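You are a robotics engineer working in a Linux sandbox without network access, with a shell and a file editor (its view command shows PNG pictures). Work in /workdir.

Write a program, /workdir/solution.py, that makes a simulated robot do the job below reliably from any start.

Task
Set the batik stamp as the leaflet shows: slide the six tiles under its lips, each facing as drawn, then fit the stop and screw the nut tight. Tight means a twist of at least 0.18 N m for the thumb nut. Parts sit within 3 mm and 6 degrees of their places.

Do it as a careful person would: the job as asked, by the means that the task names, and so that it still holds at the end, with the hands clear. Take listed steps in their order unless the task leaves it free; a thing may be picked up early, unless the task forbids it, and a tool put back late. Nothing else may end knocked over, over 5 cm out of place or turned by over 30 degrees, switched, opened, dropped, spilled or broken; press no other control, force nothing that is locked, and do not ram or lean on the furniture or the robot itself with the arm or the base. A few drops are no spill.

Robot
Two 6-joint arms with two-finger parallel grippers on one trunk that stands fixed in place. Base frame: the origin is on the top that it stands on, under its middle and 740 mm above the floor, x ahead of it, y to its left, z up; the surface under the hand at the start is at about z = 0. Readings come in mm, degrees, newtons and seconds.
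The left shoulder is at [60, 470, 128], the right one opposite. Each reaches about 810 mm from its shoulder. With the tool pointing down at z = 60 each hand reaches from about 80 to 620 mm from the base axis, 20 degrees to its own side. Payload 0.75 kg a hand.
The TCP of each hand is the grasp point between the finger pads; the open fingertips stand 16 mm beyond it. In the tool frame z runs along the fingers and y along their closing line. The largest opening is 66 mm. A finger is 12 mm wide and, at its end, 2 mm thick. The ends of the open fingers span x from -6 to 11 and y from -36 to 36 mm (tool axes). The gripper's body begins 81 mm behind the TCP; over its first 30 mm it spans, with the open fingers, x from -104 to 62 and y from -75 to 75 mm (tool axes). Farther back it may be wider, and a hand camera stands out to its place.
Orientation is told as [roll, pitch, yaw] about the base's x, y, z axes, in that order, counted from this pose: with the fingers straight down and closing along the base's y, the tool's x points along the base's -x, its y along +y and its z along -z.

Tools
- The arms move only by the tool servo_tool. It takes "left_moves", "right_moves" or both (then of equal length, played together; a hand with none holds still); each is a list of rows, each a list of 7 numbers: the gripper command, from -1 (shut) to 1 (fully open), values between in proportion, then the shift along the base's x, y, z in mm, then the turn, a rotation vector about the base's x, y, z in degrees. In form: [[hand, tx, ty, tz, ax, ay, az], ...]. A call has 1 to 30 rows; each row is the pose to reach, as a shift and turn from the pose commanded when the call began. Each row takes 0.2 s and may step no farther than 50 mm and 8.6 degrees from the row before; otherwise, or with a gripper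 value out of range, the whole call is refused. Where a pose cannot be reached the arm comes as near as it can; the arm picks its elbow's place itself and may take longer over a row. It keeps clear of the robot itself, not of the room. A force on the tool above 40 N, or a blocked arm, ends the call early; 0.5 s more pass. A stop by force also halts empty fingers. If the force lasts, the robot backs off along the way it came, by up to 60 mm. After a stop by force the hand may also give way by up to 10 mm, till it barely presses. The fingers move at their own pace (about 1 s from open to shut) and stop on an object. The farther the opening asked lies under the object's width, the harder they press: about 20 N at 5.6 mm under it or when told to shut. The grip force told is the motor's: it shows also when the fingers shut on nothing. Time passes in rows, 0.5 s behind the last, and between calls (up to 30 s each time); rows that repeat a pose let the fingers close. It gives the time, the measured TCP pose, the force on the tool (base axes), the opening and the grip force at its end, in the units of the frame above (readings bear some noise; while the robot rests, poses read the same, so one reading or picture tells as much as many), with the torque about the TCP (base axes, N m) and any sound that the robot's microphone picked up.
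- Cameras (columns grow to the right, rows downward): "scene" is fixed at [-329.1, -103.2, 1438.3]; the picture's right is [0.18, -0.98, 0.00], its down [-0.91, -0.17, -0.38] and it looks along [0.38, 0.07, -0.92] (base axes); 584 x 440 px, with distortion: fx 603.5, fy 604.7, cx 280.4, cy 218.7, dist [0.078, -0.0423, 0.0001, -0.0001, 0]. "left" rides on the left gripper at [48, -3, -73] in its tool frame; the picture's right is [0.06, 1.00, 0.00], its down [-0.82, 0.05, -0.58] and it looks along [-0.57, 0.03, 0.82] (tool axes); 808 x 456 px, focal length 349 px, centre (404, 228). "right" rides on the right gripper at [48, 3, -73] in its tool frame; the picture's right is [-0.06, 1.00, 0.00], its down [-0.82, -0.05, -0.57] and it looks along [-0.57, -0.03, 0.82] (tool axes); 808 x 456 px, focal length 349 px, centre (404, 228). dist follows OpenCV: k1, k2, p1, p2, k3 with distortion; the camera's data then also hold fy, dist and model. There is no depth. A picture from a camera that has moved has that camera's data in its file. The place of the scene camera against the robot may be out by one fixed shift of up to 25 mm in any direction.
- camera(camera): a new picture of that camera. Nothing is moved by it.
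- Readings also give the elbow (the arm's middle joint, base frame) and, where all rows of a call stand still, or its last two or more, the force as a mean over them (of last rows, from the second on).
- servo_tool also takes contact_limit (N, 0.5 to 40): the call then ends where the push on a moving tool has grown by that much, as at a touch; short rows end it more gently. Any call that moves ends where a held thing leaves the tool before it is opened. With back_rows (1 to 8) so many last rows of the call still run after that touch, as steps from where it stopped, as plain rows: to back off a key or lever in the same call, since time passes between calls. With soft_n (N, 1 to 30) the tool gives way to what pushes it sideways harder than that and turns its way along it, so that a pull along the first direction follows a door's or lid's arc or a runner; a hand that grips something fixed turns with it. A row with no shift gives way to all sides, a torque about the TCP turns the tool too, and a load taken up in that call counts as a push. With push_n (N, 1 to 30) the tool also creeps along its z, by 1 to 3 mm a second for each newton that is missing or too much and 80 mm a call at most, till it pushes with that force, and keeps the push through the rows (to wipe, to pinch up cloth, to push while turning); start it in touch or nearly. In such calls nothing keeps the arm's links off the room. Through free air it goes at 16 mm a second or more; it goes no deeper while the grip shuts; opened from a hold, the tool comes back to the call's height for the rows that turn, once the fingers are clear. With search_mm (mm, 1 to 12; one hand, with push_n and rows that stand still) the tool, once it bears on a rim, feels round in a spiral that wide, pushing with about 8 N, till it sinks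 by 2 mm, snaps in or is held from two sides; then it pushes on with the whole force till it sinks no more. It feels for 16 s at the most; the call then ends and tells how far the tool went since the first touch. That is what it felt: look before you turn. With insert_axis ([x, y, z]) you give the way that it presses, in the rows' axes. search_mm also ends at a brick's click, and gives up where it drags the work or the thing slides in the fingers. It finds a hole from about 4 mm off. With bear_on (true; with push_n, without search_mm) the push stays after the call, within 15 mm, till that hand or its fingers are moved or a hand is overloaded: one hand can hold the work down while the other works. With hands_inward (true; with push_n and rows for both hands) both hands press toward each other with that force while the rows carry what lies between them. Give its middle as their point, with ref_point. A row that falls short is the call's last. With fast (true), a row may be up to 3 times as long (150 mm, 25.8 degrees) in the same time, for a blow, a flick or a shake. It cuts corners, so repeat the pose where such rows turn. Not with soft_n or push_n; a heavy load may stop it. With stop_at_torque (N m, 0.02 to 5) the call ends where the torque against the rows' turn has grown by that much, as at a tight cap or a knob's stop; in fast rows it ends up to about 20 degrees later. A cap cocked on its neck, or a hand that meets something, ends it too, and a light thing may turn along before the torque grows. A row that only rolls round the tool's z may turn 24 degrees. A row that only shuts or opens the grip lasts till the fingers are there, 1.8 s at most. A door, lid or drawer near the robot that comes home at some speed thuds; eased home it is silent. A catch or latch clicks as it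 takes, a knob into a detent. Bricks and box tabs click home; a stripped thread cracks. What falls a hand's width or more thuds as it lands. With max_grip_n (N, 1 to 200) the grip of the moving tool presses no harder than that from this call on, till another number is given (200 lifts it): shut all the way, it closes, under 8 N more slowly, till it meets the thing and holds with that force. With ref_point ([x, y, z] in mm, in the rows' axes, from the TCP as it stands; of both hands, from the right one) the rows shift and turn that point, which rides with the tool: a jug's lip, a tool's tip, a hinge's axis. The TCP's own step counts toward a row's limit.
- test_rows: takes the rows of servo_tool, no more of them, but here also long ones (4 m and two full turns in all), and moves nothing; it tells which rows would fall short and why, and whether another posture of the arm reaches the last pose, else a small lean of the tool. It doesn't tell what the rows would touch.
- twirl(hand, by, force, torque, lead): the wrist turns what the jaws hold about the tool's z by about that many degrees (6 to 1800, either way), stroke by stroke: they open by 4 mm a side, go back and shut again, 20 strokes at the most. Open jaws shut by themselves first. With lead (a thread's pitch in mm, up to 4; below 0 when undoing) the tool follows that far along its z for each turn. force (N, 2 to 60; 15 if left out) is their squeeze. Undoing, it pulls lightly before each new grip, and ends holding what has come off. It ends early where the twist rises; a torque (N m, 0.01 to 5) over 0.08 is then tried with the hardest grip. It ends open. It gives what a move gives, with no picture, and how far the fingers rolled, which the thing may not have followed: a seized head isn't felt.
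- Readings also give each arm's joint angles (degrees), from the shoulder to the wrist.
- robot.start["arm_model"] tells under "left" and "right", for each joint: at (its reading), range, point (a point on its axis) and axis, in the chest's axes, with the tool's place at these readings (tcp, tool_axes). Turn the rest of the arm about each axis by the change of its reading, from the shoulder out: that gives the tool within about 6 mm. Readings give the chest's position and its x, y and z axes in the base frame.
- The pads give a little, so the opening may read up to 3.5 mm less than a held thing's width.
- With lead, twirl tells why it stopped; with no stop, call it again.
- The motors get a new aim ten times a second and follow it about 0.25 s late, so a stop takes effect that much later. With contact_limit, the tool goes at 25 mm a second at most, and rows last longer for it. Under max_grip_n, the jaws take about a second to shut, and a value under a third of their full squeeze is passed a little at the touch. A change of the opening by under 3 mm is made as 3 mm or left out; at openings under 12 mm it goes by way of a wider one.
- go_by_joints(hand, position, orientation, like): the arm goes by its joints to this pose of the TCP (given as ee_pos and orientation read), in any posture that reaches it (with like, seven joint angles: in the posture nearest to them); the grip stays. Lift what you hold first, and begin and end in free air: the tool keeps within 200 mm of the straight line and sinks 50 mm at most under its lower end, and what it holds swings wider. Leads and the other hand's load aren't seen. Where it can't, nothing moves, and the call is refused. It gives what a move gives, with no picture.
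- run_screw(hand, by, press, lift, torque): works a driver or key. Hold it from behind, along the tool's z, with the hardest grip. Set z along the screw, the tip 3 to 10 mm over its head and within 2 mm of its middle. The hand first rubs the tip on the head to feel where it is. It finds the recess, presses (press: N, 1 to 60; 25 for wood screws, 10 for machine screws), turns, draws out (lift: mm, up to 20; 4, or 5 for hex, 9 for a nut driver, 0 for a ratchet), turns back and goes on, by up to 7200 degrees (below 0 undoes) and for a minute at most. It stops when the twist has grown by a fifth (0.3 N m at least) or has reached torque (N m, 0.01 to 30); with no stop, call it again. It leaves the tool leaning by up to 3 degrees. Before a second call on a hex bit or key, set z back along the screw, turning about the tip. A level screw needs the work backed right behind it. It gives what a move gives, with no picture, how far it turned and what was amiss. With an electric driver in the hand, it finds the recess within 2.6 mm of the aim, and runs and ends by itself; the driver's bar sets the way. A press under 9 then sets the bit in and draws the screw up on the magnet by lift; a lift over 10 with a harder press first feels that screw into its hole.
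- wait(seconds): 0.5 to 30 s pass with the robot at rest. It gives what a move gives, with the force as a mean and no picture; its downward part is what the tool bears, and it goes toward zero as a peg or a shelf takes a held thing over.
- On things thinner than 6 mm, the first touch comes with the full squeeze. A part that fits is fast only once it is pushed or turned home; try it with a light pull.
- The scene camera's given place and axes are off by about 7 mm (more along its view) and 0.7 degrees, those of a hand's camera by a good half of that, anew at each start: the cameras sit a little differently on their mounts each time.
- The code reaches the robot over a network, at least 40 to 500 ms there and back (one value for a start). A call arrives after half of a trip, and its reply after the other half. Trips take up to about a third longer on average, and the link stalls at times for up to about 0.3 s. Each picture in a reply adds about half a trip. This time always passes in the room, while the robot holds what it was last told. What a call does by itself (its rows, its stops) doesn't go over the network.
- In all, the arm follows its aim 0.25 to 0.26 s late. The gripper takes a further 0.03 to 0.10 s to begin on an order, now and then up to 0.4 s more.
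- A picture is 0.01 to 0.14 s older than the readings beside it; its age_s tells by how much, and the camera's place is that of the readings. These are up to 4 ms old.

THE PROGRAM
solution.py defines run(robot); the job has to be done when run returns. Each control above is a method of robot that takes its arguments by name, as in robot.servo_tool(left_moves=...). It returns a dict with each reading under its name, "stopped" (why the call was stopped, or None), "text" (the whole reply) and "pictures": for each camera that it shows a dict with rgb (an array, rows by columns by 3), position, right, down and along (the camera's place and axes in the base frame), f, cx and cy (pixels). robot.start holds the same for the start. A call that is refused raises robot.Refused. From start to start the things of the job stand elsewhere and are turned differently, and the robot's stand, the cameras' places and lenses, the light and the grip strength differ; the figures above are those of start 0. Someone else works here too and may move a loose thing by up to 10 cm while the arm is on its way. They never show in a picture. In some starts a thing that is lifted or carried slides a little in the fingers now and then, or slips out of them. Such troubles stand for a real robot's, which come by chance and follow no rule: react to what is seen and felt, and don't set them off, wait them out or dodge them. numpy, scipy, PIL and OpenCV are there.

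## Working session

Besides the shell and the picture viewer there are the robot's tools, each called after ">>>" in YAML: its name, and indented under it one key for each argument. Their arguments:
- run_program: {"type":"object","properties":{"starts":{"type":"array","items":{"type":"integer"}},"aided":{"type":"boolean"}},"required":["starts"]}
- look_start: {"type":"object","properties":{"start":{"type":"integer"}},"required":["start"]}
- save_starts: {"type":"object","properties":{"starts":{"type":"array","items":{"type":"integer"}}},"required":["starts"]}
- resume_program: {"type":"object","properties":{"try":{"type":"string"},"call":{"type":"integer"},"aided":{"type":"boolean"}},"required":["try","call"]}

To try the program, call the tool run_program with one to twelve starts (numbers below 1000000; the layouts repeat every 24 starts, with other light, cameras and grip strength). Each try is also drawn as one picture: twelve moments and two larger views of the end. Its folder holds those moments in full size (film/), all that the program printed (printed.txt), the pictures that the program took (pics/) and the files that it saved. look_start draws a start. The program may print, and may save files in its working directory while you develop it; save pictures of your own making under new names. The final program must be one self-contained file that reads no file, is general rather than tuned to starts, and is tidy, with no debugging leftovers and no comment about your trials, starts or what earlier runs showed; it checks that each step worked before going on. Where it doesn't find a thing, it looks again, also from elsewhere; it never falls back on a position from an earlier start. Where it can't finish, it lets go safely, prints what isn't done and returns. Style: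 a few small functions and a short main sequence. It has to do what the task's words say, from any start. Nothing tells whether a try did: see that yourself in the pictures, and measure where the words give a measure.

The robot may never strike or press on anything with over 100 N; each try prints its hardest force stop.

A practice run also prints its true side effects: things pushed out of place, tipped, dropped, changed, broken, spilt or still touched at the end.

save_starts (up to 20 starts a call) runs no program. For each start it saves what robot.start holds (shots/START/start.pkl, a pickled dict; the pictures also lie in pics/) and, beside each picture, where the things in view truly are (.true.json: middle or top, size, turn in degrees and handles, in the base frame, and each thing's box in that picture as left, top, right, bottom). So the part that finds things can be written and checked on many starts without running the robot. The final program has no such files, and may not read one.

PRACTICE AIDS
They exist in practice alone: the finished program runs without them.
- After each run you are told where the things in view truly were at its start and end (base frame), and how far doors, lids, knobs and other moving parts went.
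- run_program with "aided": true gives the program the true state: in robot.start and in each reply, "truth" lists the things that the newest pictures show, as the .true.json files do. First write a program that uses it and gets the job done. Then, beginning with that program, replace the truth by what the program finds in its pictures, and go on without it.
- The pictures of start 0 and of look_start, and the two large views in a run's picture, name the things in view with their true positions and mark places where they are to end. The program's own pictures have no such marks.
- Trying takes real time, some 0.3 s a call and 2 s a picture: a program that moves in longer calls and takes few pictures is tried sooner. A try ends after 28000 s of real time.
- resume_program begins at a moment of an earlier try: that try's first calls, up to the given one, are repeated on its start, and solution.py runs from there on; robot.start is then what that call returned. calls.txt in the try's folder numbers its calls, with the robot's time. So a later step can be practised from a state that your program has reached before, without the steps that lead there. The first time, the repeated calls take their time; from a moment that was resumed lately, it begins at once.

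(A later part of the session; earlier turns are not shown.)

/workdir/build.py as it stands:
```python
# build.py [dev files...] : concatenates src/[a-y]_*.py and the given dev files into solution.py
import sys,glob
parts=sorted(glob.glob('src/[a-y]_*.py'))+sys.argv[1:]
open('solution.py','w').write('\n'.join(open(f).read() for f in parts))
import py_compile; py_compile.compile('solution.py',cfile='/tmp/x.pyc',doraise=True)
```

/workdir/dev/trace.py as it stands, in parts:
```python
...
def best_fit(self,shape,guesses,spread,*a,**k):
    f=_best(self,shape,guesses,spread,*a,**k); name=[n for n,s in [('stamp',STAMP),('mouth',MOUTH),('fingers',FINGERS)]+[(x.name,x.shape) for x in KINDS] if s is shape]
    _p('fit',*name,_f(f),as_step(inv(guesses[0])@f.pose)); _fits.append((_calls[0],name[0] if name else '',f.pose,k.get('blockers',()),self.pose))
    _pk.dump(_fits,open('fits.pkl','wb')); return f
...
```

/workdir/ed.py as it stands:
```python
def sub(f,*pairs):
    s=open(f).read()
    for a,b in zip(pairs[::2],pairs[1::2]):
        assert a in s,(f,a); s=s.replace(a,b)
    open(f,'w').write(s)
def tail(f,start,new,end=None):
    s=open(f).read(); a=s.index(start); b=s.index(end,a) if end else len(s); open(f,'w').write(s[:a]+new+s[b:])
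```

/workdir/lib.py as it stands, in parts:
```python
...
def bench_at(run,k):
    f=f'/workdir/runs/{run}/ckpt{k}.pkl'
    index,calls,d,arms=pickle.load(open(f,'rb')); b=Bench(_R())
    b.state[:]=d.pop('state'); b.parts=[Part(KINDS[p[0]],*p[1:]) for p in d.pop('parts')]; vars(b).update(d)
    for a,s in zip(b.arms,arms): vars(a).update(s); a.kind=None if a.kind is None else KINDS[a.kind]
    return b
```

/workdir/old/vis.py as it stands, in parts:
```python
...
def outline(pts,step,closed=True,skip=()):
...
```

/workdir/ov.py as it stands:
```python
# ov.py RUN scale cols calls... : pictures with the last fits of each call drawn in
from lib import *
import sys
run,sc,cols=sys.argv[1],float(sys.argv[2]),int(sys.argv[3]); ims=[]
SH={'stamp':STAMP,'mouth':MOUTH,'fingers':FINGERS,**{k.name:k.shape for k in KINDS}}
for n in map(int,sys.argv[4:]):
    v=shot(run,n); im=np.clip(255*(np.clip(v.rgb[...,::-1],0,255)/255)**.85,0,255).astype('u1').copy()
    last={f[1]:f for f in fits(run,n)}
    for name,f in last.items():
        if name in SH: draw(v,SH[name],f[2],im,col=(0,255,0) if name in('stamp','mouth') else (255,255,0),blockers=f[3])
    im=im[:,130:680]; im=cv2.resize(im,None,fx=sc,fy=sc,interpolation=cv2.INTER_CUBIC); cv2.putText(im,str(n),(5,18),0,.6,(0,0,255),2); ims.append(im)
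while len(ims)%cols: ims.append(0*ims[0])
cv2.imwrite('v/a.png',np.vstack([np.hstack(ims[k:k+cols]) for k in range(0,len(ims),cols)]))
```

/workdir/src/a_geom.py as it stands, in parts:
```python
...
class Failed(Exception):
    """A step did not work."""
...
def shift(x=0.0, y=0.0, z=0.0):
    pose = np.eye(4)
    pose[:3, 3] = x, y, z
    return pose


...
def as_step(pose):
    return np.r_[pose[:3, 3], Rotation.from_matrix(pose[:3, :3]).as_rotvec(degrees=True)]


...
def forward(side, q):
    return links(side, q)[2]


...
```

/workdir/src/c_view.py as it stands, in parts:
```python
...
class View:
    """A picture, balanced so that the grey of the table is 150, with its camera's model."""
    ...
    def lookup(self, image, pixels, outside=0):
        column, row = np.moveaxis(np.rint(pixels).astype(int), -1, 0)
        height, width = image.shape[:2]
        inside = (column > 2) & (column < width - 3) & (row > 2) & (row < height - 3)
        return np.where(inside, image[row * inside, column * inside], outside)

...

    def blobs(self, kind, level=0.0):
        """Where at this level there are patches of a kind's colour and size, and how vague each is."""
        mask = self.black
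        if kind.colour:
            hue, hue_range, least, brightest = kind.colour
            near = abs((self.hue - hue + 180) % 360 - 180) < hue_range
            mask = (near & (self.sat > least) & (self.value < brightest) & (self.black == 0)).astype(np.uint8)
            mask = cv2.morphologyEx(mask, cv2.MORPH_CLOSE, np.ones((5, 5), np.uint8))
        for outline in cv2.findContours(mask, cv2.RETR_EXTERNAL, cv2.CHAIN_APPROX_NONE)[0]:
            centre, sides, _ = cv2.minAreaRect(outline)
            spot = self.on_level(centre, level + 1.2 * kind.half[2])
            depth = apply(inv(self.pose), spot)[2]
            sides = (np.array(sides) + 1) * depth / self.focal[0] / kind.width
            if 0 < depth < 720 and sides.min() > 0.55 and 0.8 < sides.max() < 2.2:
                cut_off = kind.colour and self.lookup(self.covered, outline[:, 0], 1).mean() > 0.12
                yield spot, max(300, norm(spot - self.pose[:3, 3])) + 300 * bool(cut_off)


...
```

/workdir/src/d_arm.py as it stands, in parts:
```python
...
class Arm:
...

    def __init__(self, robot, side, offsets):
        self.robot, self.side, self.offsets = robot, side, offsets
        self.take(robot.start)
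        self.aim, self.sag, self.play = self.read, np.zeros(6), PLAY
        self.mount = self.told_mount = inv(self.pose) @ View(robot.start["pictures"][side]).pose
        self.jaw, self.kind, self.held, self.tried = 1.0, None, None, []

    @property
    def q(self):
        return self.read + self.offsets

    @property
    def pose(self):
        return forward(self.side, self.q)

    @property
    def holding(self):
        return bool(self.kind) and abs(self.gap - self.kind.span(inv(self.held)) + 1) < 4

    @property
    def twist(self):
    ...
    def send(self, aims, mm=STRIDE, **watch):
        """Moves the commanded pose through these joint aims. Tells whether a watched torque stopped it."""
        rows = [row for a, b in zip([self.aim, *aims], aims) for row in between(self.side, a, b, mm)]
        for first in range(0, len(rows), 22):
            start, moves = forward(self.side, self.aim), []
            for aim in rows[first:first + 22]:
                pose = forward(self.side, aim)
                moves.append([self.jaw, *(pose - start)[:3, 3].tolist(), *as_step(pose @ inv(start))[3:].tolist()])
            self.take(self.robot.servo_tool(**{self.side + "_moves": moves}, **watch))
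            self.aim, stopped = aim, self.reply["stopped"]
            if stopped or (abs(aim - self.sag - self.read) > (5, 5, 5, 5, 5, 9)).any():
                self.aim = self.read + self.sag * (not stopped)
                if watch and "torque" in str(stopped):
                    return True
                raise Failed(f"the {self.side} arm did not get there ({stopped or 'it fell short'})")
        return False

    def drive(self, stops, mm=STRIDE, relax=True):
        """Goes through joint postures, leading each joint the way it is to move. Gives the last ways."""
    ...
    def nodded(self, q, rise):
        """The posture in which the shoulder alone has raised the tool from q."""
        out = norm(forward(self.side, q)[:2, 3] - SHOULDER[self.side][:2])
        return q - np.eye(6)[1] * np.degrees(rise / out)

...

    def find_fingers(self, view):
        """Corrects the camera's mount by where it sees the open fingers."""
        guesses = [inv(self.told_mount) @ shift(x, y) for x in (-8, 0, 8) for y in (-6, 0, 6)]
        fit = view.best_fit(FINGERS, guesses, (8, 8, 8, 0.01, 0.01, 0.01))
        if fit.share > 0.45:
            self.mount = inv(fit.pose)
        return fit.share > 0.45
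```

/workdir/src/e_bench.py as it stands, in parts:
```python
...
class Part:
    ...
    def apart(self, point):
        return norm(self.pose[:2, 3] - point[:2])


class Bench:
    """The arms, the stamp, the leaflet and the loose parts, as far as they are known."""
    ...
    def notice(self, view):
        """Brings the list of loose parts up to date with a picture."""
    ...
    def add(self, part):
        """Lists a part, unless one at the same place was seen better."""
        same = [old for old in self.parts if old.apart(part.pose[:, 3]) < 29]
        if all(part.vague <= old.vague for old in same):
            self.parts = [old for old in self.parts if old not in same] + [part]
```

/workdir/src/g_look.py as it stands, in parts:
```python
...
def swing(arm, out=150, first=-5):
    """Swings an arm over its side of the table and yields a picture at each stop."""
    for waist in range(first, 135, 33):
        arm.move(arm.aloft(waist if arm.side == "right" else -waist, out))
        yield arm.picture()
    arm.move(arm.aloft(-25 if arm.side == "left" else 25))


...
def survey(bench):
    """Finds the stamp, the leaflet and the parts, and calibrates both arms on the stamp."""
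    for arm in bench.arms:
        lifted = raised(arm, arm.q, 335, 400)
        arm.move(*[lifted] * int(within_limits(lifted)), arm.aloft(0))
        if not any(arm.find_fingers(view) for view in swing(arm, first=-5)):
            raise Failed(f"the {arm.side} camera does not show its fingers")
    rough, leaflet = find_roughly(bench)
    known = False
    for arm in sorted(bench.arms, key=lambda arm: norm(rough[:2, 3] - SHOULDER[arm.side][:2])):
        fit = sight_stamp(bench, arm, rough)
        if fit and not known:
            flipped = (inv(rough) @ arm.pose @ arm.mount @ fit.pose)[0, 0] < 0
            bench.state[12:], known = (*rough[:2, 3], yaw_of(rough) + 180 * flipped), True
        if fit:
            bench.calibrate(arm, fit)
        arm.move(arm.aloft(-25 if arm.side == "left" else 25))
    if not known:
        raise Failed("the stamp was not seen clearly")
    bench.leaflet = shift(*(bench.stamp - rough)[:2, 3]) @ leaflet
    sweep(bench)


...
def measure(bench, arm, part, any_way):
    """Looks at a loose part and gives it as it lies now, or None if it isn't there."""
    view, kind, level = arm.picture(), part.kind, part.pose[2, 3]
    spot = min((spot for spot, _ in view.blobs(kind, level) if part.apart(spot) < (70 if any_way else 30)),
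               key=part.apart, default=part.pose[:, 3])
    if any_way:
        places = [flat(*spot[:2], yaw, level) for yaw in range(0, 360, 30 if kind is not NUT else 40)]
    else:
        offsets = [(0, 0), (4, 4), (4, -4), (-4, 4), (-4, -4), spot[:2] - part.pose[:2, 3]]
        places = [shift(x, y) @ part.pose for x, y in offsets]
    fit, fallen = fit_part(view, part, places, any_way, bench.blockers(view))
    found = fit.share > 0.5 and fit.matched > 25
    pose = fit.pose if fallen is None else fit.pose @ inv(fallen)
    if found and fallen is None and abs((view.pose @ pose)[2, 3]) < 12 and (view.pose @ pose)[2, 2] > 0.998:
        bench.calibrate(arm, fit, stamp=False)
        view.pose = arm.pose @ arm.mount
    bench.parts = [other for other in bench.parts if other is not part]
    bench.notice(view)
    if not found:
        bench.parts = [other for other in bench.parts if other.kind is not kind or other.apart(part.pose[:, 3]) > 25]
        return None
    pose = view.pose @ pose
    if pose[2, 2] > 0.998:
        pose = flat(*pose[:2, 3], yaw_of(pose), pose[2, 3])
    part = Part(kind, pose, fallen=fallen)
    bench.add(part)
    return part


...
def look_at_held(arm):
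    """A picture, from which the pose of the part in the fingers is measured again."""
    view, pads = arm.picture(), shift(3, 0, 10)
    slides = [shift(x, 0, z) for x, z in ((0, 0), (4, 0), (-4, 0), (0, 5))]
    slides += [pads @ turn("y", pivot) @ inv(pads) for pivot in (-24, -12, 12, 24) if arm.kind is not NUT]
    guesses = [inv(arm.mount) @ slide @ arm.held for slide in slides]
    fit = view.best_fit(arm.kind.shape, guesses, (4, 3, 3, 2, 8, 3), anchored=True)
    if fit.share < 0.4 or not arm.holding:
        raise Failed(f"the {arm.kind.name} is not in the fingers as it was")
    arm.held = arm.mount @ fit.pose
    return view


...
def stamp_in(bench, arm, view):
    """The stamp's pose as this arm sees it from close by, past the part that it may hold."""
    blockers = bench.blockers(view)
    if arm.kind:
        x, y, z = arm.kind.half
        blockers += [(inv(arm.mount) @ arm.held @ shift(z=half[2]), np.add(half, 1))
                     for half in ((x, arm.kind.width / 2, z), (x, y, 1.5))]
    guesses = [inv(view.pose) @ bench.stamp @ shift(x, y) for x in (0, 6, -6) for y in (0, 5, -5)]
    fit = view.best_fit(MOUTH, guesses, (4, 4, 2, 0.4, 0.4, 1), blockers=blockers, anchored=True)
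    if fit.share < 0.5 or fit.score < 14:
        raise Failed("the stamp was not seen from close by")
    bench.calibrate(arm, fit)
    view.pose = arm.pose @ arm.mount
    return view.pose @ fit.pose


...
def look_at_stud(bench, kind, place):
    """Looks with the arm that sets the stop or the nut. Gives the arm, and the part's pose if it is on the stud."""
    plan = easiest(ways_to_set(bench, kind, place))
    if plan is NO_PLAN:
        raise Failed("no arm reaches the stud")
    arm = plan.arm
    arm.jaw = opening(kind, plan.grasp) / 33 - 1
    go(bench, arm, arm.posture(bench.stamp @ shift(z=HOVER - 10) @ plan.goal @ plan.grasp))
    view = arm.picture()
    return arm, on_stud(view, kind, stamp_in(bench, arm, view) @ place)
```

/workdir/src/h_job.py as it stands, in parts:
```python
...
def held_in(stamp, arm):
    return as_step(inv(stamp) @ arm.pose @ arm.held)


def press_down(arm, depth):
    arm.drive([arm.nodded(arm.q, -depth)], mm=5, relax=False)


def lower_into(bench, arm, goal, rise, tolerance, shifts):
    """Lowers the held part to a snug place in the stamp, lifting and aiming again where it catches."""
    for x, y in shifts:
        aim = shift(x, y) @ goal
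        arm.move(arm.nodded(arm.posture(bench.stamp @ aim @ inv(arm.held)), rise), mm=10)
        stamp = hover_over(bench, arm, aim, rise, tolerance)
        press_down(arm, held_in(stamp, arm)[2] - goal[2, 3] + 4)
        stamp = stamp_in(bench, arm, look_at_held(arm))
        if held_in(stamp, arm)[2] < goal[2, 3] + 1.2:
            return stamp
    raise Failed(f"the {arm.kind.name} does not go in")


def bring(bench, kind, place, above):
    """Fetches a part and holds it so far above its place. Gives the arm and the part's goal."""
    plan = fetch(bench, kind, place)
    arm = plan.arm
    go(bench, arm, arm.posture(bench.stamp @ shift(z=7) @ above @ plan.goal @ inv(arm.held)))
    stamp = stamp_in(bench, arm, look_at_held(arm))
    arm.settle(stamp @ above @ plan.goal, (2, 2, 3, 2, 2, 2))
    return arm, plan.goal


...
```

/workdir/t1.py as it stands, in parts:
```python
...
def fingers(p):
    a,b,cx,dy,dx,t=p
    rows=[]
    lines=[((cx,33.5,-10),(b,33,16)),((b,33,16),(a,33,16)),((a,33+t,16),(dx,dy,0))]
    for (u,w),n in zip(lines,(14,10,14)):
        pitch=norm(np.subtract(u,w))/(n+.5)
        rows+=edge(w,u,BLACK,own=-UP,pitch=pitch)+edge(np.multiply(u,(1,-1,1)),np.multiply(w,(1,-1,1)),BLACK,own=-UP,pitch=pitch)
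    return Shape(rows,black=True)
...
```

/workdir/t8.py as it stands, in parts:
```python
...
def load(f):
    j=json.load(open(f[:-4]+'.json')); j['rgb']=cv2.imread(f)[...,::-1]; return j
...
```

```bash
cd /workdir && grep -B7 -A6 "RAISED" runs/018_start74/trace.txt | cut -c1-330; grep -B6 -A2 "RAISED" runs/018_start72/trace.txt | cut -c1-200; python - <<'E'
import pickle,numpy as np
R=np.array(pickle.load(open('v/nuts.pkl','rb'))); T=R[:,2]<35
np.set_printoptions(precision=2,suppress=True,linewidth=200)
print(R[~T&(R[:,6]>.65)&(R[:,10]<.62)])
E
```

```text
236   458     fit fish tile <fit 80 0.54> [ -4.6  -8.3   8.8 -60.4  -2.0   1.5]
236   458     fit fish tile <fit 80 0.40> [-11.5   2.6  19.0  -0.7 115.8 -31.5]
236   458     fit fish tile <fit 72 0.35> [  12.4   -1.4   19.9    2.1 -116.6  -29.3]
236   458     fit fish tile <fit 78 0.55> [ -4.0   1.3   1.6   1.5   4.6 -30.1]
236   458    = measure <fish tile [494.2   0.6  -1.2] 119>
236   458   = find <fish tile [494.2   0.6  -1.2] 119>
236   458   = plan_for <left g[   6.9    0.0   27.9   -0.0 -160.0   -0.0] to [ 83.0   0.0  67.0   0.0   0.0 180.0] True 55>
238   466   pick_up RAISED Failed('the left arm did not get there (it fell short)')
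238   466  recover 
240   468   = set_gap F[ 5.1 -4.3  0.9] gap 57.0
241   470   move 1 [  0.00   1.02 -10.00   0.15   8.96  -0.63] short [ 0.09  0.03  0.11 -0.51 -0.25  0.31] play [0.14 0.39 0.48 0.19 0.36 0.16]
242   472  set_tile  fish tile 180
244   478    move 1 [ 21.05 -88.12  70.75   3.33  34.02 165.47] short [-0.02 -2.19  2.61 -0.39 -2.45 -0.08] play [0.14 0.39 0.48 0.19 0.36 0.16]
246   485    move 2 [  0.00  16.59 -20.43   0.00   3.83   0.00] short [ 0.13 -1.41 -0.60 -0.15  0.07  0.26] play [0.06 1.22 0.47 0.22 0.23 0.44]
--
254   505    move 1 [-0.43  1.26  2.26  2.02 -3.33  0.41] short [-0.19 -0.84  1.07  0.06 -0.92 -0.07] play [0.14 0.24 0.48 0.07 0.36 0.15]
255   506     move 1 [ 0.00  0.00 -0.69 -0.49  0.85  0.00] short [-0.00 -0.12  0.13 -0.03 -0.06 -0.06] play [0.14 0.24 0.43 0.08 0.33 0.15]
255   506    = settle True [-0.1 -0.3  0.6 -0.7 -0.7 -0.2]
256   508    = set_gap F[ 2.3 -2.9  0.4] gap 29.0
256   508    = held_in [ -93.6 -138.0    1.4   -0.0   -0.0   28.9] F[ 2.3 -2.9  0.4] gap 29.0
257   510    move 1 [ 0.00 -1.56 -5.09  0.35  6.61 -0.84] short [-0.00 -1.47 -0.76 -0.07  0.83  0.27] play [0.14 0.83 0.43 0.06 0.33 0.07]
257   510   = pick_up True
258   516  set_tile RAISED Failed('the left arm did not get there (it fell short)')
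258   516  recover 
259   517   = held_in [  27.6  -42.2  155.9   -9.0  -17.3 -124.4] F[ 5.7 -6.4 -0.9] gap 29.0
260   519   move 1 [  0.00   3.21 -13.88   0.58  10.56   1.66] short [ 0.18  1.40 -0.78 -0.25  0.16  0.06] play [0.14 0.83 0.43 0.06 0.33 0.10]
260   519   put_down  left [470.0 300.0   0.0   0.0   0.0   0.0]
261   523    move 3 [ 0.00  1.86  4.16  0.06 -5.99  0.60] short [-0.15  0.36 -0.19 -0.47 -0.18 -0.17] play [0.14 0.97 0.43 0.06 0.33 0.07]
262   526     move 1 [-0.15  2.22  2.84 -0.45 -5.06  0.28] short [ 0.11 -0.02 -0.62 -0.05  0.57  0.03] play [0.09 0.97 0.43 0.08 0.33 0.09]
--
331   651     fit flower tile <fit 87 0.57> [ -6.1  -0.3   6.5   3.4  37.2 -17.9]
331   651     fit flower tile <fit 87 0.57> [  6.1   0.3   6.5  -3.4 -37.2 -17.9]
331   651     fit flower tile <fit 74 0.48> [   2.3    1.5    1.2   -1.9   -8.6 -133.5]
331   651    = measure <flower tile [500.4   1.0  -0.0] 135>
331   651   = find <flower tile [500.4   1.0  -0.0] 135>
331   651   = plan_for <left g[   1.3   -0.0   30.0 -177.3    0.0   31.3] to [83.0  0.0 67.0  0.0  0.0  0.0] True 57>
333   659    move 3 [  0.00 -17.53  12.62  -0.00   4.91   0.00] short [ 0.18  1.35  0.86  0.22 -0.14 -0.31] play [0.14 0.80 0.29 0.11 0.16 0.26]
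334   664   pick_up RAISED Failed('the left arm did not get there (it fell short)')
334   664  recover 
336   667   = set_gap F[-6.8  7.3  0.3] gap 57.0
337   669   move 1 [ 0.00 -0.19 -7.68 -0.04  7.86  0.12] short [-0.01 -1.46  3.00  0.05 -1.13  0.01] play [0.21 1.34 0.21 0.06 0.24 0.32]
338   670  set_tile  flower tile 0
339   672    move 1 [  1.12 -10.01  16.79  -0.77  -5.81   3.28] short [-0.11 -0.80 -1.21 -0.13  0.95 -0.19] play [0.17 1.34 0.21 0.11 0.24 0.32]
340   672     fit flower tile <fit 202 0.77> [  1.8  -1.2  -0.0   0.0   0.3 134.4]
101   184    move 1 [ 0.00 -6.41 -4.31 -0.04 10.72  0.07] short [ 0.57  1.00 -0.30 -0.02  0.21  0.08] play [0.09 0.94 0.35 0.38 0.25 0.43]
101   184   = pick_up True
102   189   move 3 [ 0.00  0.52  2.36 -0.00 -2.88  0.01] short [-0.56 -1.44 -0.57  0.70  1.00 -0.78] play [0.09 0.37 0.35 0.38 0.25 0.43]
103   189    fit flower tile <fit 217 0.84> [-0.0 -1.2 -0.3 -0.4 -0.2  0.6]
103   189   = look_at_held [ -4.5  -0.2 -28.9  -0.3   0.3   0.4]
103   189    fit mouth <fit 28 0.47> [ 1.0 -4.0  1.1  0.0 -0.0 -0.3]
103   189   stamp_in RAISED Failed('the stamp was not seen from close by')
103   189  recover 
104   190   = held_in [83.8  0.9 89.8 -1.2  0.9  0.5] F[-0.9  4.2 -0.3] gap 29.1
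[[  72.     12.     35.64  497.86    1.04    1.04    0.83   43.51  137.51    0.02    0.32  284.    245.    304.05   69.17]
 [  72.     30.    651.17  356.01    0.94    1.61    0.78   61.52  142.48    0.02    0.43   20.     11.5   470.32 -570.87]
 [  72.     32.     55.7   597.68    0.99    1.12    0.85   39.76  140.66    0.02    0.28  261.    301.    315.53   87.12]
 [  72.     34.     80.17  491.38    1.08    1.57    0.8    39.45  139.85    0.03    0.28   30.    196.5   317.11  117.59]
 [  73.     13.     49.62  614.96    0.81    0.88    0.88   41.67  150.21    0.03    0.28  438.    347.5   236.21 -293.92]
 [  73.     22.     74.4   676.89    0.75    0.89    0.93   39.6   148.92    0.03    0.27  509.5   392.5   227.12 -270.77]
 [  75.     30.    525.51  339.5     0.6     1.64    0.82   68.03  125.16    0.07    0.54   21.5     7.5   425.24 -566.92]
 [  75.     39.    541.6   121.16    1.04    1.59    0.69   55.51  106.38    0.01    0.52  748.     38.5   165.53  443.14]
 [  77.     19.    755.51  319.25    0.74    1.93    0.8    48.84  110.23    0.11    0.44  780.     10.    377.35  529.28]
 [  79.     12.     43.61  377.14    0.95    1.04    0.83   61.24  124.48    0.01    0.49  388.     85.    140.68 -147.48]
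 [  79.     28.     42.44  377.59    1.08    1.16    0.78   65.38  137.8     0.02    0.47  600.5    64.5   172.75 -182.38]
 [  79.     30.     49.79  445.48    0.98    1.03    0.87   59.97  129.72    0.01    0.46  473.5   148.    161.43 -150.59]
 [  80.     19.     41.59  560.18    0.86    0.92    0.86   39.73  145.29    0.01    0.27  321.    311.5   239.67  -38.41]
 [  80.     23.     35.58  488.93    1.02    1.4     0.77   37.75  144.76    0.06    0.26  744.5   210.    270.14  -98.91]
 [  81.     19.    911.83  343.79    0.95    1.93    0.78   57.    132.84    0.02    0.43  782.     12.    451.41  541.84]
 [  82.     19.    939.52  340.42    1.09    1.95    0.78   49.14  130.61    0.02    0.38  781.5    14.    432.44  554.37]
 [  82.    116.    942.25  342.02    1.05    2.03    0.8    47.39  131.42    0.03    0.36  780.5    13.5   436.2   555.65]
 [  83.    290.    271.17  134.7     0.83    1.01    0.83   32.06  100.07    0.02    0.32   27.5    33.5    -8.46  -43.83]]
```

View /workdir/runs/018_start74/film.png

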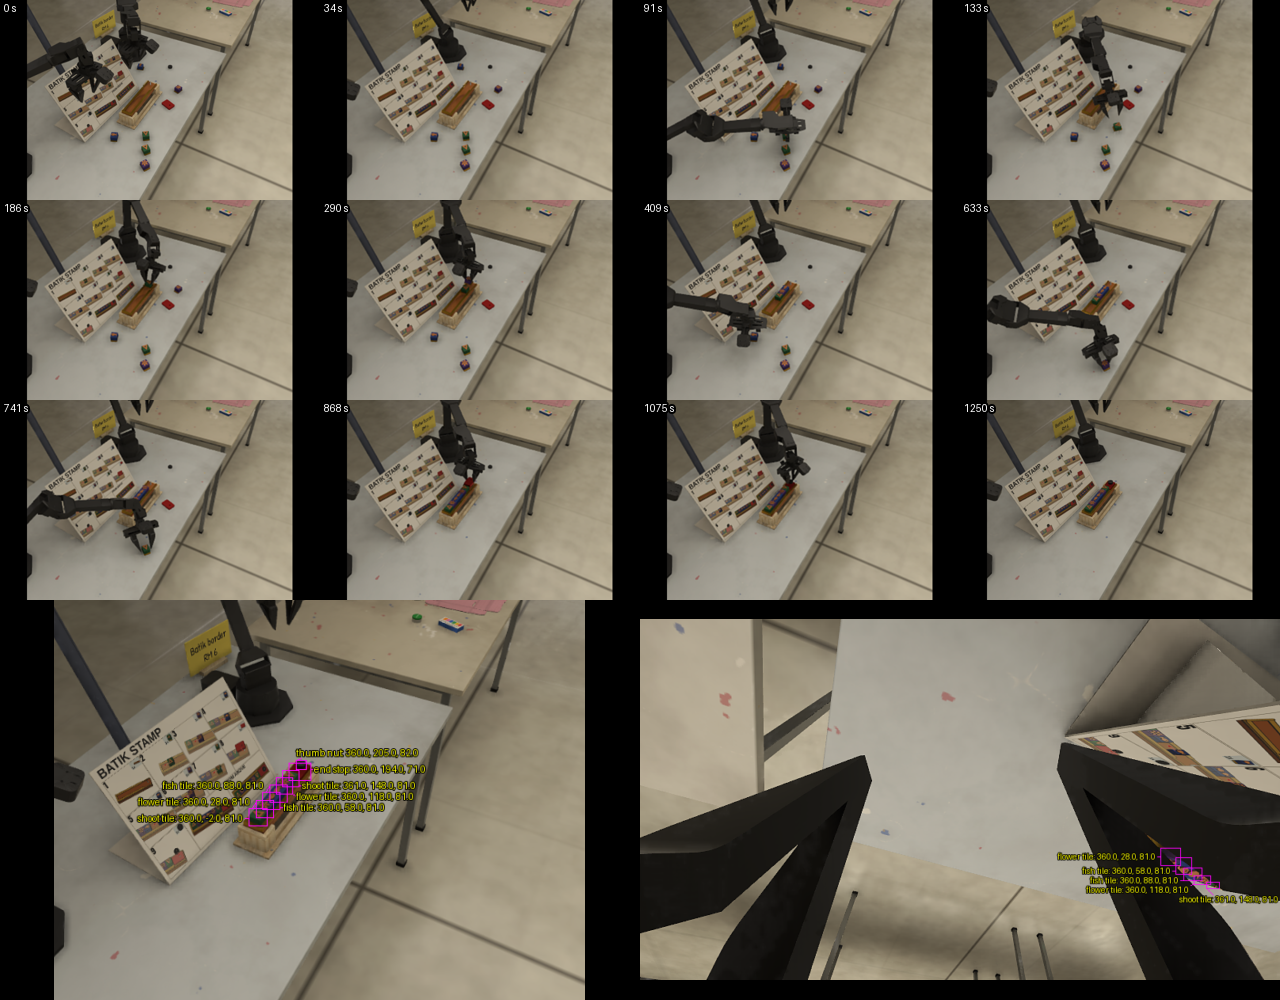

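```bash
cd /workdir && cat > solution.py <<'E'
def run(robot):
    print(robot.start["text"])
E
python -c "
from lib import *
b=bench_at('018_start74',4); print(b.state, as_step(b.leaflet), [(p.kind.name,p.pose[:2,3].round().tolist()) for p in b.parts])"; ls runs/018_start74 | grep -v "^c[0-9]"; sed -n 236,240p runs/018_start74/calls.txt
```

```text
[ -0.53  -0.33   0.21  -1.55  -0.47   3.36   0.20  -0.25   0.80  -3.78   1.91   0.49 356.14  94.64  89.88] [172.47  -1.08   0.00   0.00   0.00  86.00] [('flower tile', [536.0, -197.0]), ('fish tile', [348.0, -133.0]), ('shoot tile', [513.0, -139.0]), ('fish tile', [376.0, -125.0]), ('stop', [478.0, 173.0])]
calls.txt
ckpt0.pkl
ckpt1.pkl
ckpt2.pkl
ckpt3.pkl
ckpt4.pkl
ckpt5.pkl
ckpt6.pkl
ckpt7.pkl
ckpt8.pkl
film
film.png
fits.pkl
pics
printed.txt
shots.pkl
solution.py
trace.txt
236 457.9 s camera
237 464.5 s servo_tool
238 466.1 s servo_tool
239 467.1 s servo_tool
240 468.3 s servo_tool
```

>>> resume_program:
  try: "018_start74"
  call: 238

```text
start 74: the program ran to its end; ended at 466 s after 0 calls; force stops 0; side effects: none; picture: runs/021_start74/film.png
truly, at the start (base frame, mm): shoot tile middle [479.0, -56.0, 15.0], turned -144.0 degrees; flower tile middle [477.0, 297.0, 15.0], turned 166.0 degrees; fish tile middle [356.0, -127.0, 15.0], turned -157.0 degrees; fish tile middle [202.0, 369.0, 15.0], turned 108.0 degrees; flower tile middle [550.0, -190.0, 15.0], turned -121.0 degrees; shoot tile middle [516.0, -122.0, 15.0], turned -128.0 degrees; end stop middle [477.0, 175.0, 5.0], turned -20.0 degrees; thumb nut middle [352.0, 457.0, 7.0], turned 87.0 degrees; stamp back middle [360.0, 100.0, 49.0], turned 90.0 degrees; leaflet middle [174.0, 6.0, 133.0], turned 86.0 degrees
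truly, at the end (base frame, mm): shoot tile middle [361.0, 88.0, 81.0], turned 90.0 degrees; flower tile middle [361.0, 118.0, 81.0], turned 90.0 degrees; fish tile middle [500.0, 10.0, 15.0], turned 119.0 degrees; fish tile middle [361.0, 149.0, 81.0], turned 90.0 degrees; flower tile middle [550.0, -190.0, 15.0], turned -121.0 degrees; shoot tile middle [516.0, -122.0, 15.0], turned -128.0 degrees; end stop middle [477.0, 175.0, 5.0], turned -20.0 degrees; thumb nut middle [352.0, 457.0, 7.0], turned 87.0 degrees; stamp back middle [360.0, 100.0, 49.0], turned 90.0 degrees; leaflet middle [174.0, 6.0, 133.0], turned 86.0 degrees
clock: 466.1
left_ee_pos: [496.5, 15.3, 63.7]
left_orientation: [-0.9, 16.3, 122.7]
left_force: [-2.4, 2.2, -0.4]
left_moment: [-0.16, -0.07, 0.05]
left_finger_gap: 45.1
left_finger_force: 0.2
left_joint angles: [45.4, 52.7, 0.0, 38.5, 2.5, 72.6, 167.8]
left_elbow: [253.0, 274.0, 262.0]
right_ee_pos: [195.9, -393.0, 334.1]
right_orientation: [3.7, -4.7, 26.4]
right_force: [-0.6, -0.2, -0.5]
right_moment: [0.01, 0.01, 0.02]
right_finger_gap: 45.1
right_finger_force: 0.1
right_joint angles: [24.5, -36.7, 0.0, 101.3, 4.1, 110.8, -0.5]
right_elbow: [-59.0, -525.0, 404.2]
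left joints allow a turn about the tool's z of: [340.0, 0.0]
chest position: [-0.0, 0.1, 128.1]
chest axes: [[1.0, 0.0, 0.0], [0.0, 1.0, 0.0], [0.0, 0.0, 1.0]]
```

>>> resume_program:
  try: "018_start74"
  call: 258

```text
start 74: the program ran to its end; ended at 516 s after 0 calls; force stops 0; side effects: cap tile2 is still touched; picture: runs/022_start74/film.png
truly, at the start (base frame, mm): shoot tile middle [479.0, -56.0, 15.0], turned -144.0 degrees; flower tile middle [477.0, 297.0, 15.0], turned 166.0 degrees; fish tile middle [356.0, -127.0, 15.0], turned -157.0 degrees; fish tile middle [202.0, 369.0, 15.0], turned 108.0 degrees; flower tile middle [550.0, -190.0, 15.0], turned -121.0 degrees; shoot tile middle [516.0, -122.0, 15.0], turned -128.0 degrees; end stop middle [477.0, 175.0, 5.0], turned -20.0 degrees; thumb nut middle [352.0, 457.0, 7.0], turned 87.0 degrees; stamp back middle [360.0, 100.0, 49.0], turned 90.0 degrees; leaflet middle [174.0, 6.0, 133.0], turned 86.0 degrees
truly, at the end (base frame, mm): shoot tile middle [361.0, 88.0, 81.0], turned 90.0 degrees; flower tile middle [361.0, 118.0, 81.0], turned 90.0 degrees; fish tile middle [401.0, 130.0, 170.0], turned -36.0 degrees; fish tile middle [361.0, 149.0, 81.0], turned 90.0 degrees; flower tile middle [550.0, -190.0, 15.0], turned -121.0 degrees; shoot tile middle [516.0, -122.0, 15.0], turned -128.0 degrees; end stop middle [477.0, 175.0, 5.0], turned -20.0 degrees; thumb nut middle [352.0, 457.0, 7.0], turned 87.0 degrees; stamp back middle [360.0, 100.0, 49.0], turned 90.0 degrees; leaflet middle [174.0, 6.0, 133.0], turned 86.0 degrees
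clock: 515.9
left_ee_pos: [403.9, 125.4, 180.3]
left_orientation: [11.9, 5.6, -28.9]
left_force: [7.3, -8.5, 1.0]
left_moment: [-0.09, -0.03, 0.02]
left_finger_gap: 29.0
left_finger_force: 28.7
left_joint angles: [48.9, 34.7, 0.0, 48.7, -9.6, 105.8, 17.5]
left_elbow: [205.0, 304.0, 341.0]
right_ee_pos: [197.8, -394.0, 345.9]
right_orientation: [3.4, -4.5, 26.5]
right_force: [-0.5, 0.0, -0.3]
right_moment: [0.0, 0.0, 0.0]
right_finger_gap: 66.1
right_finger_force: 0.1
right_joint angles: [24.3, -35.3, 0.0, 98.1, 3.8, 112.9, -0.8]
right_elbow: [-54.0, -521.0, 407.2]
left joints allow a turn about the tool's z of: [190.0, -150.0]
chest position: [-0.0, 0.1, 128.1]
chest axes: [[1.0, 0.0, 0.0], [0.0, 1.0, 0.0], [0.0, 0.0, 1.0]]
```

```bash
cd /workdir && python ov.py 018_start72 1.3 2 103; cp v/a.png v/b.png; python ov.py 018_start73 1.3 2 48;  python -c "
import cv2,numpy as np
cv2.imwrite('v/a.png',np.hstack([cv2.imread('v/b.png')[:,:715],cv2.imread('v/a.png')[:,:715]]))"; cat runs/018_start*/trace.txt | grep "fit mouth" | awk '{print $7}' | tr -d '>' | awk '{print int($1*10)/10}' | sort -n | uniq -c
```

```text
      1 0.3
      4 0.4
     14 0.5
     33 0.6
     41 0.7
    237 0.8
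    385 0.9
     60 1
```

View /workdir/v/a.png

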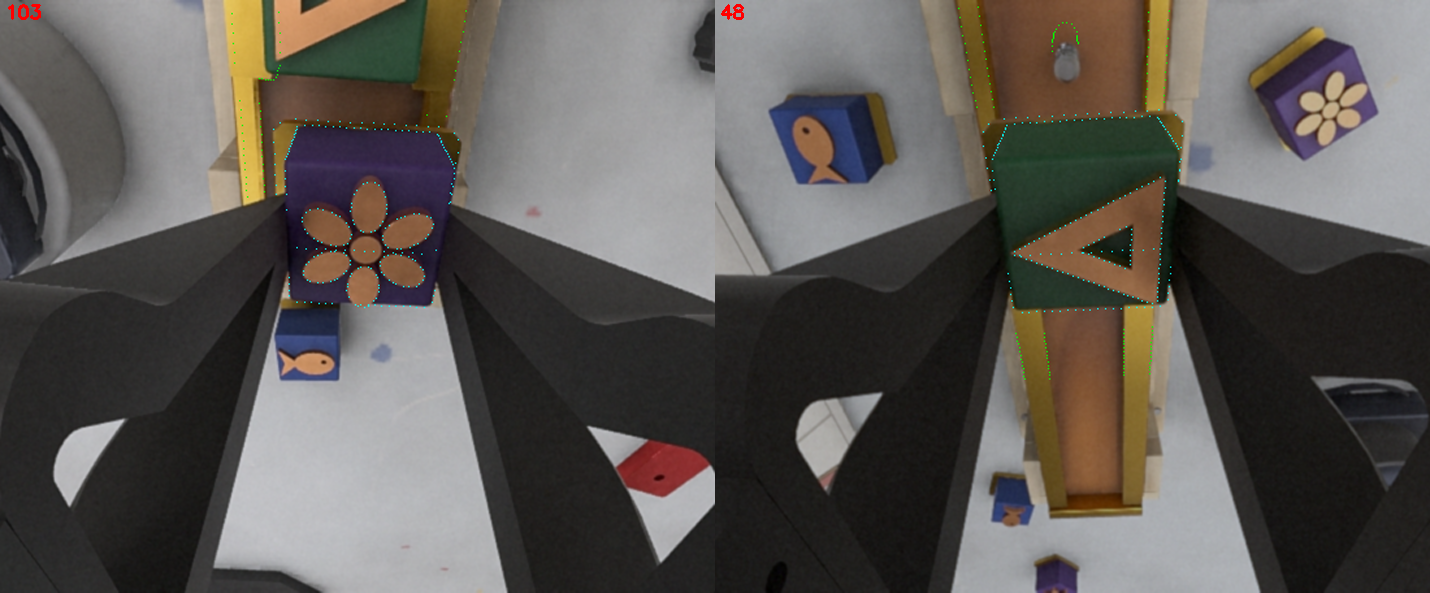

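```bash
cd /workdir && cat ed.py && python - <<'E'
from ed import *
sub('src/d_arm.py',
'''        guesses = [inv(self.told_mount) @ shift(x, y) for x in (-8, 0, 8) for y in (-6, 0, 6)]
        fit = view.best_fit(FINGERS, guesses, (8, 8, 8, 0.01, 0.01, 0.01))
        if fit.share > 0.45:
            self.mount = inv(fit.pose)
        return fit.share > 0.45''',
'''        offsets = itertools.product((0, -5, 5), (0, -5, 5), (0, -7, 7, -14, 14))
        guesses = [shift(*offset) @ inv(self.told_mount) for offset in offsets]
        fit = view.best_fit(FINGERS, guesses, (8, 8, 8, 0.3, 0.3, 0.3), anchored=True)
        if fit.share > 0.85:
            self.mount = inv(fit.pose)
        return fit.share > 0.85''',
'''            if stopped or (abs(aim - self.sag - self.read) > (5, 5, 5, 5, 5, 9)).any():
''','''            short = as_step(inv(forward(self.side, aim - self.sag)) @ forward(self.side, self.read))
            if stopped or norm(short[:3]) > 35 or norm(short[3:]) > 10:
''',
'''    @property
    def twist(self):''','''    @property
    def bearing_down(self):
        return self.reply[self.side + "_force"][2] > 6

    @property
    def twist(self):''')
sub('src/c_view.py',
'''            if 0 < depth < 720 and sides.min() > 0.55 and 0.8 < sides.max() < 2.2:
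''','''            if 0 < depth < 720 and sides.min() > 0.55 and 0.8 < sides.max() < 2.2 and (kind.colour or self.stark(outline)):
''',
'''    def blobs(self''','''    def stark(self, outline):
        """Whether a dark patch is a round thing and no shadow."""
        centre, sides, _ = cv2.minAreaRect(outline)
        inner, outer = (np.median(self.lookup(self.value, centre + k * (outline[:, 0] - centre))) for k in (0.6, 1.5))
        return inner < 0.62 * outer and cv2.contourArea(outline) > 0.65 * np.prod(sides)

    def blobs(self''')
sub('src/g_look.py',
'''    if fit.share < 0.4 or not arm.holding:''','''    if fit.share < 0.3 or not arm.holding:''',
'''    guesses = [inv(view.pose) @ bench.stamp @ shift(x, y) for x in (0, 6, -6) for y in (0, 5, -5)]
    fit = view.best_fit(MOUTH, guesses, (4, 4, 2, 0.4, 0.4, 1), blockers=blockers, anchored=True)
''','''    for along, across in (((0, 6, -6), (0, 5, -5)), ((0, 6, -6, 12, -12), (0, 2.5, -2.5, 5, -5, 8, -8))):
        guesses = [inv(view.pose) @ bench.stamp @ shift(x, y) for x in along for y in across]
        fit = view.best_fit(MOUTH, guesses, (4, 4, 2, 0.4, 0.4, 1), blockers=blockers, anchored=True)
        if fit.share > 0.75:
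            break
''',
'''    bench.parts = [other for other in bench.parts if other is not part]
    bench.notice(view)
    if not found:
        bench.parts = [other for other in bench.parts if other.kind is not kind or other.apart(part.pose[:, 3]) > 25]
        return None
    pose = view.pose @ pose
''','''    bench.forget(part, 1)
    bench.notice(view)
    if not found:
        bench.forget(part, 25)
        return None
    pose = view.pose @ pose
''',
'''    part = Part(kind, pose, fallen=fallen)
    bench.add(part)
''','''    part = Part(kind, pose, fallen=fallen)
    bench.forget(part, 42)
    bench.add(part)
''',
'''    bench.parts = [other for other in bench.parts if other is not part]
    return None
''','''    bench.forget(part, 1)
    return None
''')
open('src/e_bench.py','a').write('''
    def forget(self, part, radius, kinds=()):
        """Strikes from the list all of a part's kind, and of other kinds, that is so near to it."""
        kinds = (part.kind, *kinds)
        self.parts = [old for old in self.parts if old.kind not in kinds or old.apart(part.pose[:, 3]) > radius]
''')
sub('src/h_job.py',
'''        if plan is NO_PLAN:
            raise Failed(f"the {kind.name} can't be grasped")
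''','''        if plan is NO_PLAN:
            bench.forget(part, 90, KINDS)
            raise Failed(f"the {kind.name} can't be grasped")
''',
'''    arm.drive([arm.nodded(arm.q, -depth)], mm=5, relax=False)
''','''    """Nods the shoulder until the tool has sunk so far or bears on something."""
    start, level = arm.q, arm.pose[2, 3] - depth
    for extra in (3, 6, 9, 12):
        arm.drive([arm.nodded(start, -depth - extra)], mm=5, relax=False)
        if arm.pose[2, 3] < level + 0.5 or arm.bearing_down:
            break
''',
'''held_in(stamp, arm)[2] - goal[2, 3] + 4)''','''held_in(stamp, arm)[2] - goal[2, 3])''',
'''bench.stamp @ shift(z=7) @ above''','''bench.stamp @ shift(z=12) @ above''')
E
python build.py dev/trace.py; python - <<'E'
from lib import *
import time
L=pickle.load(open('layouts.pkl','rb'))
class R: pass
for n in range(24):
    R.start=pickle.load(open(f'shots/{n}/start.pkl','rb')); b=Bench(R); t=time.time(); o=[]
    for a in b.arms:
        v=View(R.start['pictures'][a.side]); 
        offsets = itertools.product((0, -5, 5), (0, -5, 5), (0, -7, 7, -14, 14))
        guesses = [shift(*offset) @ inv(a.told_mount) for offset in offsets]
        f = v.best_fit(FINGERS, guesses, (8, 8, 8, 0.3, 0.3, 0.3), anchored=True)
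        o.append(f'{f.share:.2f} {as_step(f.pose@a.told_mount)}')
    print(n,*o,f'{time.time()-t:.1f}')
E
```

```text
def sub(f,*pairs):
    s=open(f).read()
    for a,b in zip(pairs[::2],pairs[1::2]):
        assert a in s,(f,a); s=s.replace(a,b)
    open(f,'w').write(s)
def tail(f,start,new,end=None):
    s=open(f).read(); a=s.index(start); b=s.index(end,a) if end else len(s); open(f,'w').write(s[:a]+new+s[b:])
0 1.00 [ 1.17 -4.06  3.49  0.02  0.00 -0.02] 0.94 [-0.70  3.42 -0.95  0.03 -0.01  0.04] 0.5
1 1.00 [ 1.23 -3.15  1.70  0.06  0.12  0.19] 0.99 [-2.95 -0.14 -0.65  0.06 -0.14 -0.34] 0.5
2 0.99 [ 2.28  1.93  3.54 -0.02  0.08 -0.15] 0.94 [ 0.01  0.86 -5.21 -0.01 -0.02 -0.28] 0.5
3 1.00 [ 1.43 -2.01 -0.70  0.03  0.19  0.07] 0.81 [ 4.48  6.18  6.96  0.02  0.05  0.15] 0.5
4 1.00 [-4.68 -0.04 -5.57  0.09 -0.16 -0.13] 0.99 [-2.78  4.14 -6.54  0.06 -0.14 -0.22] 0.5
5 0.97 [ 4.17  1.61 -3.80  0.02  0.16  0.14] 0.94 [ 2.59  6.03  0.60 -0.03  0.04  0.08] 0.5
6 1.00 [-0.41 -3.81 -4.52  0.13  0.08 -0.25] 0.99 [ 2.12 -2.26 -0.77  0.01 -0.11  0.46] 0.5
7 0.90 [ 0.84  4.52  2.37  0.01 -0.01 -0.24] 1.00 [ 0.72 -0.86 -1.90  0.06  0.04 -0.39] 0.5
8 1.00 [ 2.23 -2.37  3.60  0.01  0.15 -0.09] 1.00 [-0.64  1.03 -3.98  0.07 -0.03 -0.13] 0.5
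9 0.96 [-0.96  1.40  1.43  0.06  0.08  0.06] 1.00 [-1.64  0.98 -0.49  0.06 -0.12 -0.39] 0.5
10 1.00 [-0.59 -5.76  4.23  0.06  0.09  0.01] 1.00 [ 0.16 -0.68  6.09  0.03 -0.10 -0.16] 0.5
11 0.99 [-1.26 -1.39 -2.58  0.11  0.04  0.14] 0.97 [-0.66 -0.73 -3.96  0.07 -0.08  0.20] 0.5
12 1.00 [ 1.57  0.08  6.77  0.01  0.04  0.24] 0.99 [ 1.47 -1.81  1.42  0.11 -0.03  0.36] 0.5
13 0.77 [-1.16  0.61 -1.47  0.01 -0.06 -0.01] 0.89 [-2.69  5.36  2.71  0.01 -0.02 -0.04] 0.6
14 1.00 [-4.34  0.62 -5.54  0.14 -0.06  0.02] 0.93 [-0.64 -2.79 -5.20  0.06 -0.10  0.20] 0.6
15 0.96 [ 4.03 -1.62  1.99  0.04  0.20 -0.29] 1.00 [ 1.22 -2.38  4.97  0.03 -0.07 -0.03] 0.6
16 0.94 [ 2.86 -0.32  3.03  0.03  0.12 -0.02] 1.00 [-0.86 -0.78  6.35  0.04 -0.09 -0.15] 0.6
17 0.91 [ 2.18 -5.44  7.82  0.00  0.19 -0.09] 1.00 [ 5.23  4.30  0.57  0.02  0.08 -0.02] 0.6
18 0.96 [ 0.89 -2.15 -6.94  0.11  0.08 -0.21] 0.99 [ 3.31 -1.78  4.46  0.01  0.02  0.23] 0.6
19 0.94 [ 2.08  3.97  0.91  0.05  0.13 -0.09] 0.99 [ 0.71 -1.63  1.80  0.11 -0.06  0.23] 0.6
20 0.93 [  1.70   2.64 -11.05   0.13   0.06   0.09] 0.91 [-0.92  0.88 -6.37  0.08 -0.09  0.13] 0.5
21 0.97 [-2.64 -1.75 -2.06  0.04  0.05  0.02] 1.00 [ 1.80 -1.60 -0.31  0.06  0.09 -0.54] 0.6
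22 1.00 [ 0.64  0.43 -1.27  0.08  0.02  0.20] 0.94 [ 0.31 -1.72 -1.58  0.09 -0.01 -0.04] 0.6
23 1.00 [-0.30 -2.96  2.47  0.05 -0.05 -0.05] 1.00 [-0.20 -1.18 -3.96  0.09 -0.00  0.12] 0.6
```

```bash
cd /workdir && python - <<'E'
from ed import *
tail('src/d_arm.py','    def find_fingers','''    def find_fingers(self, views):
        """Corrects the camera's mount by where it sees the open fingers."""
        offsets = itertools.product((0, -5, 5), (0, -5, 5), (0, -7, 7, -14, 14))
        guesses, fits = [shift(*offset) @ inv(self.told_mount) for offset in offsets], []
        for view in views:
            fits.append(view.best_fit(FINGERS, guesses, (8, 8, 8, 0.3, 0.3, 0.3), anchored=True))
            if fits[-1].share > 0.88:
                break
        fit = max(fits, key=lambda fit: fit.share)
        if fit.share < 0.7:
            raise Failed(f"the {self.side} camera does not show its fingers")
        self.mount = inv(fit.pose)
''')
sub('src/g_look.py','''        if not any(arm.find_fingers(view) for view in swing(arm, first=-5)):
            raise Failed(f"the {arm.side} camera does not show its fingers")
''','''        arm.find_fingers(swing(arm))
''')
E
python build.py dev/trace.py
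```

```text
(no output)
```

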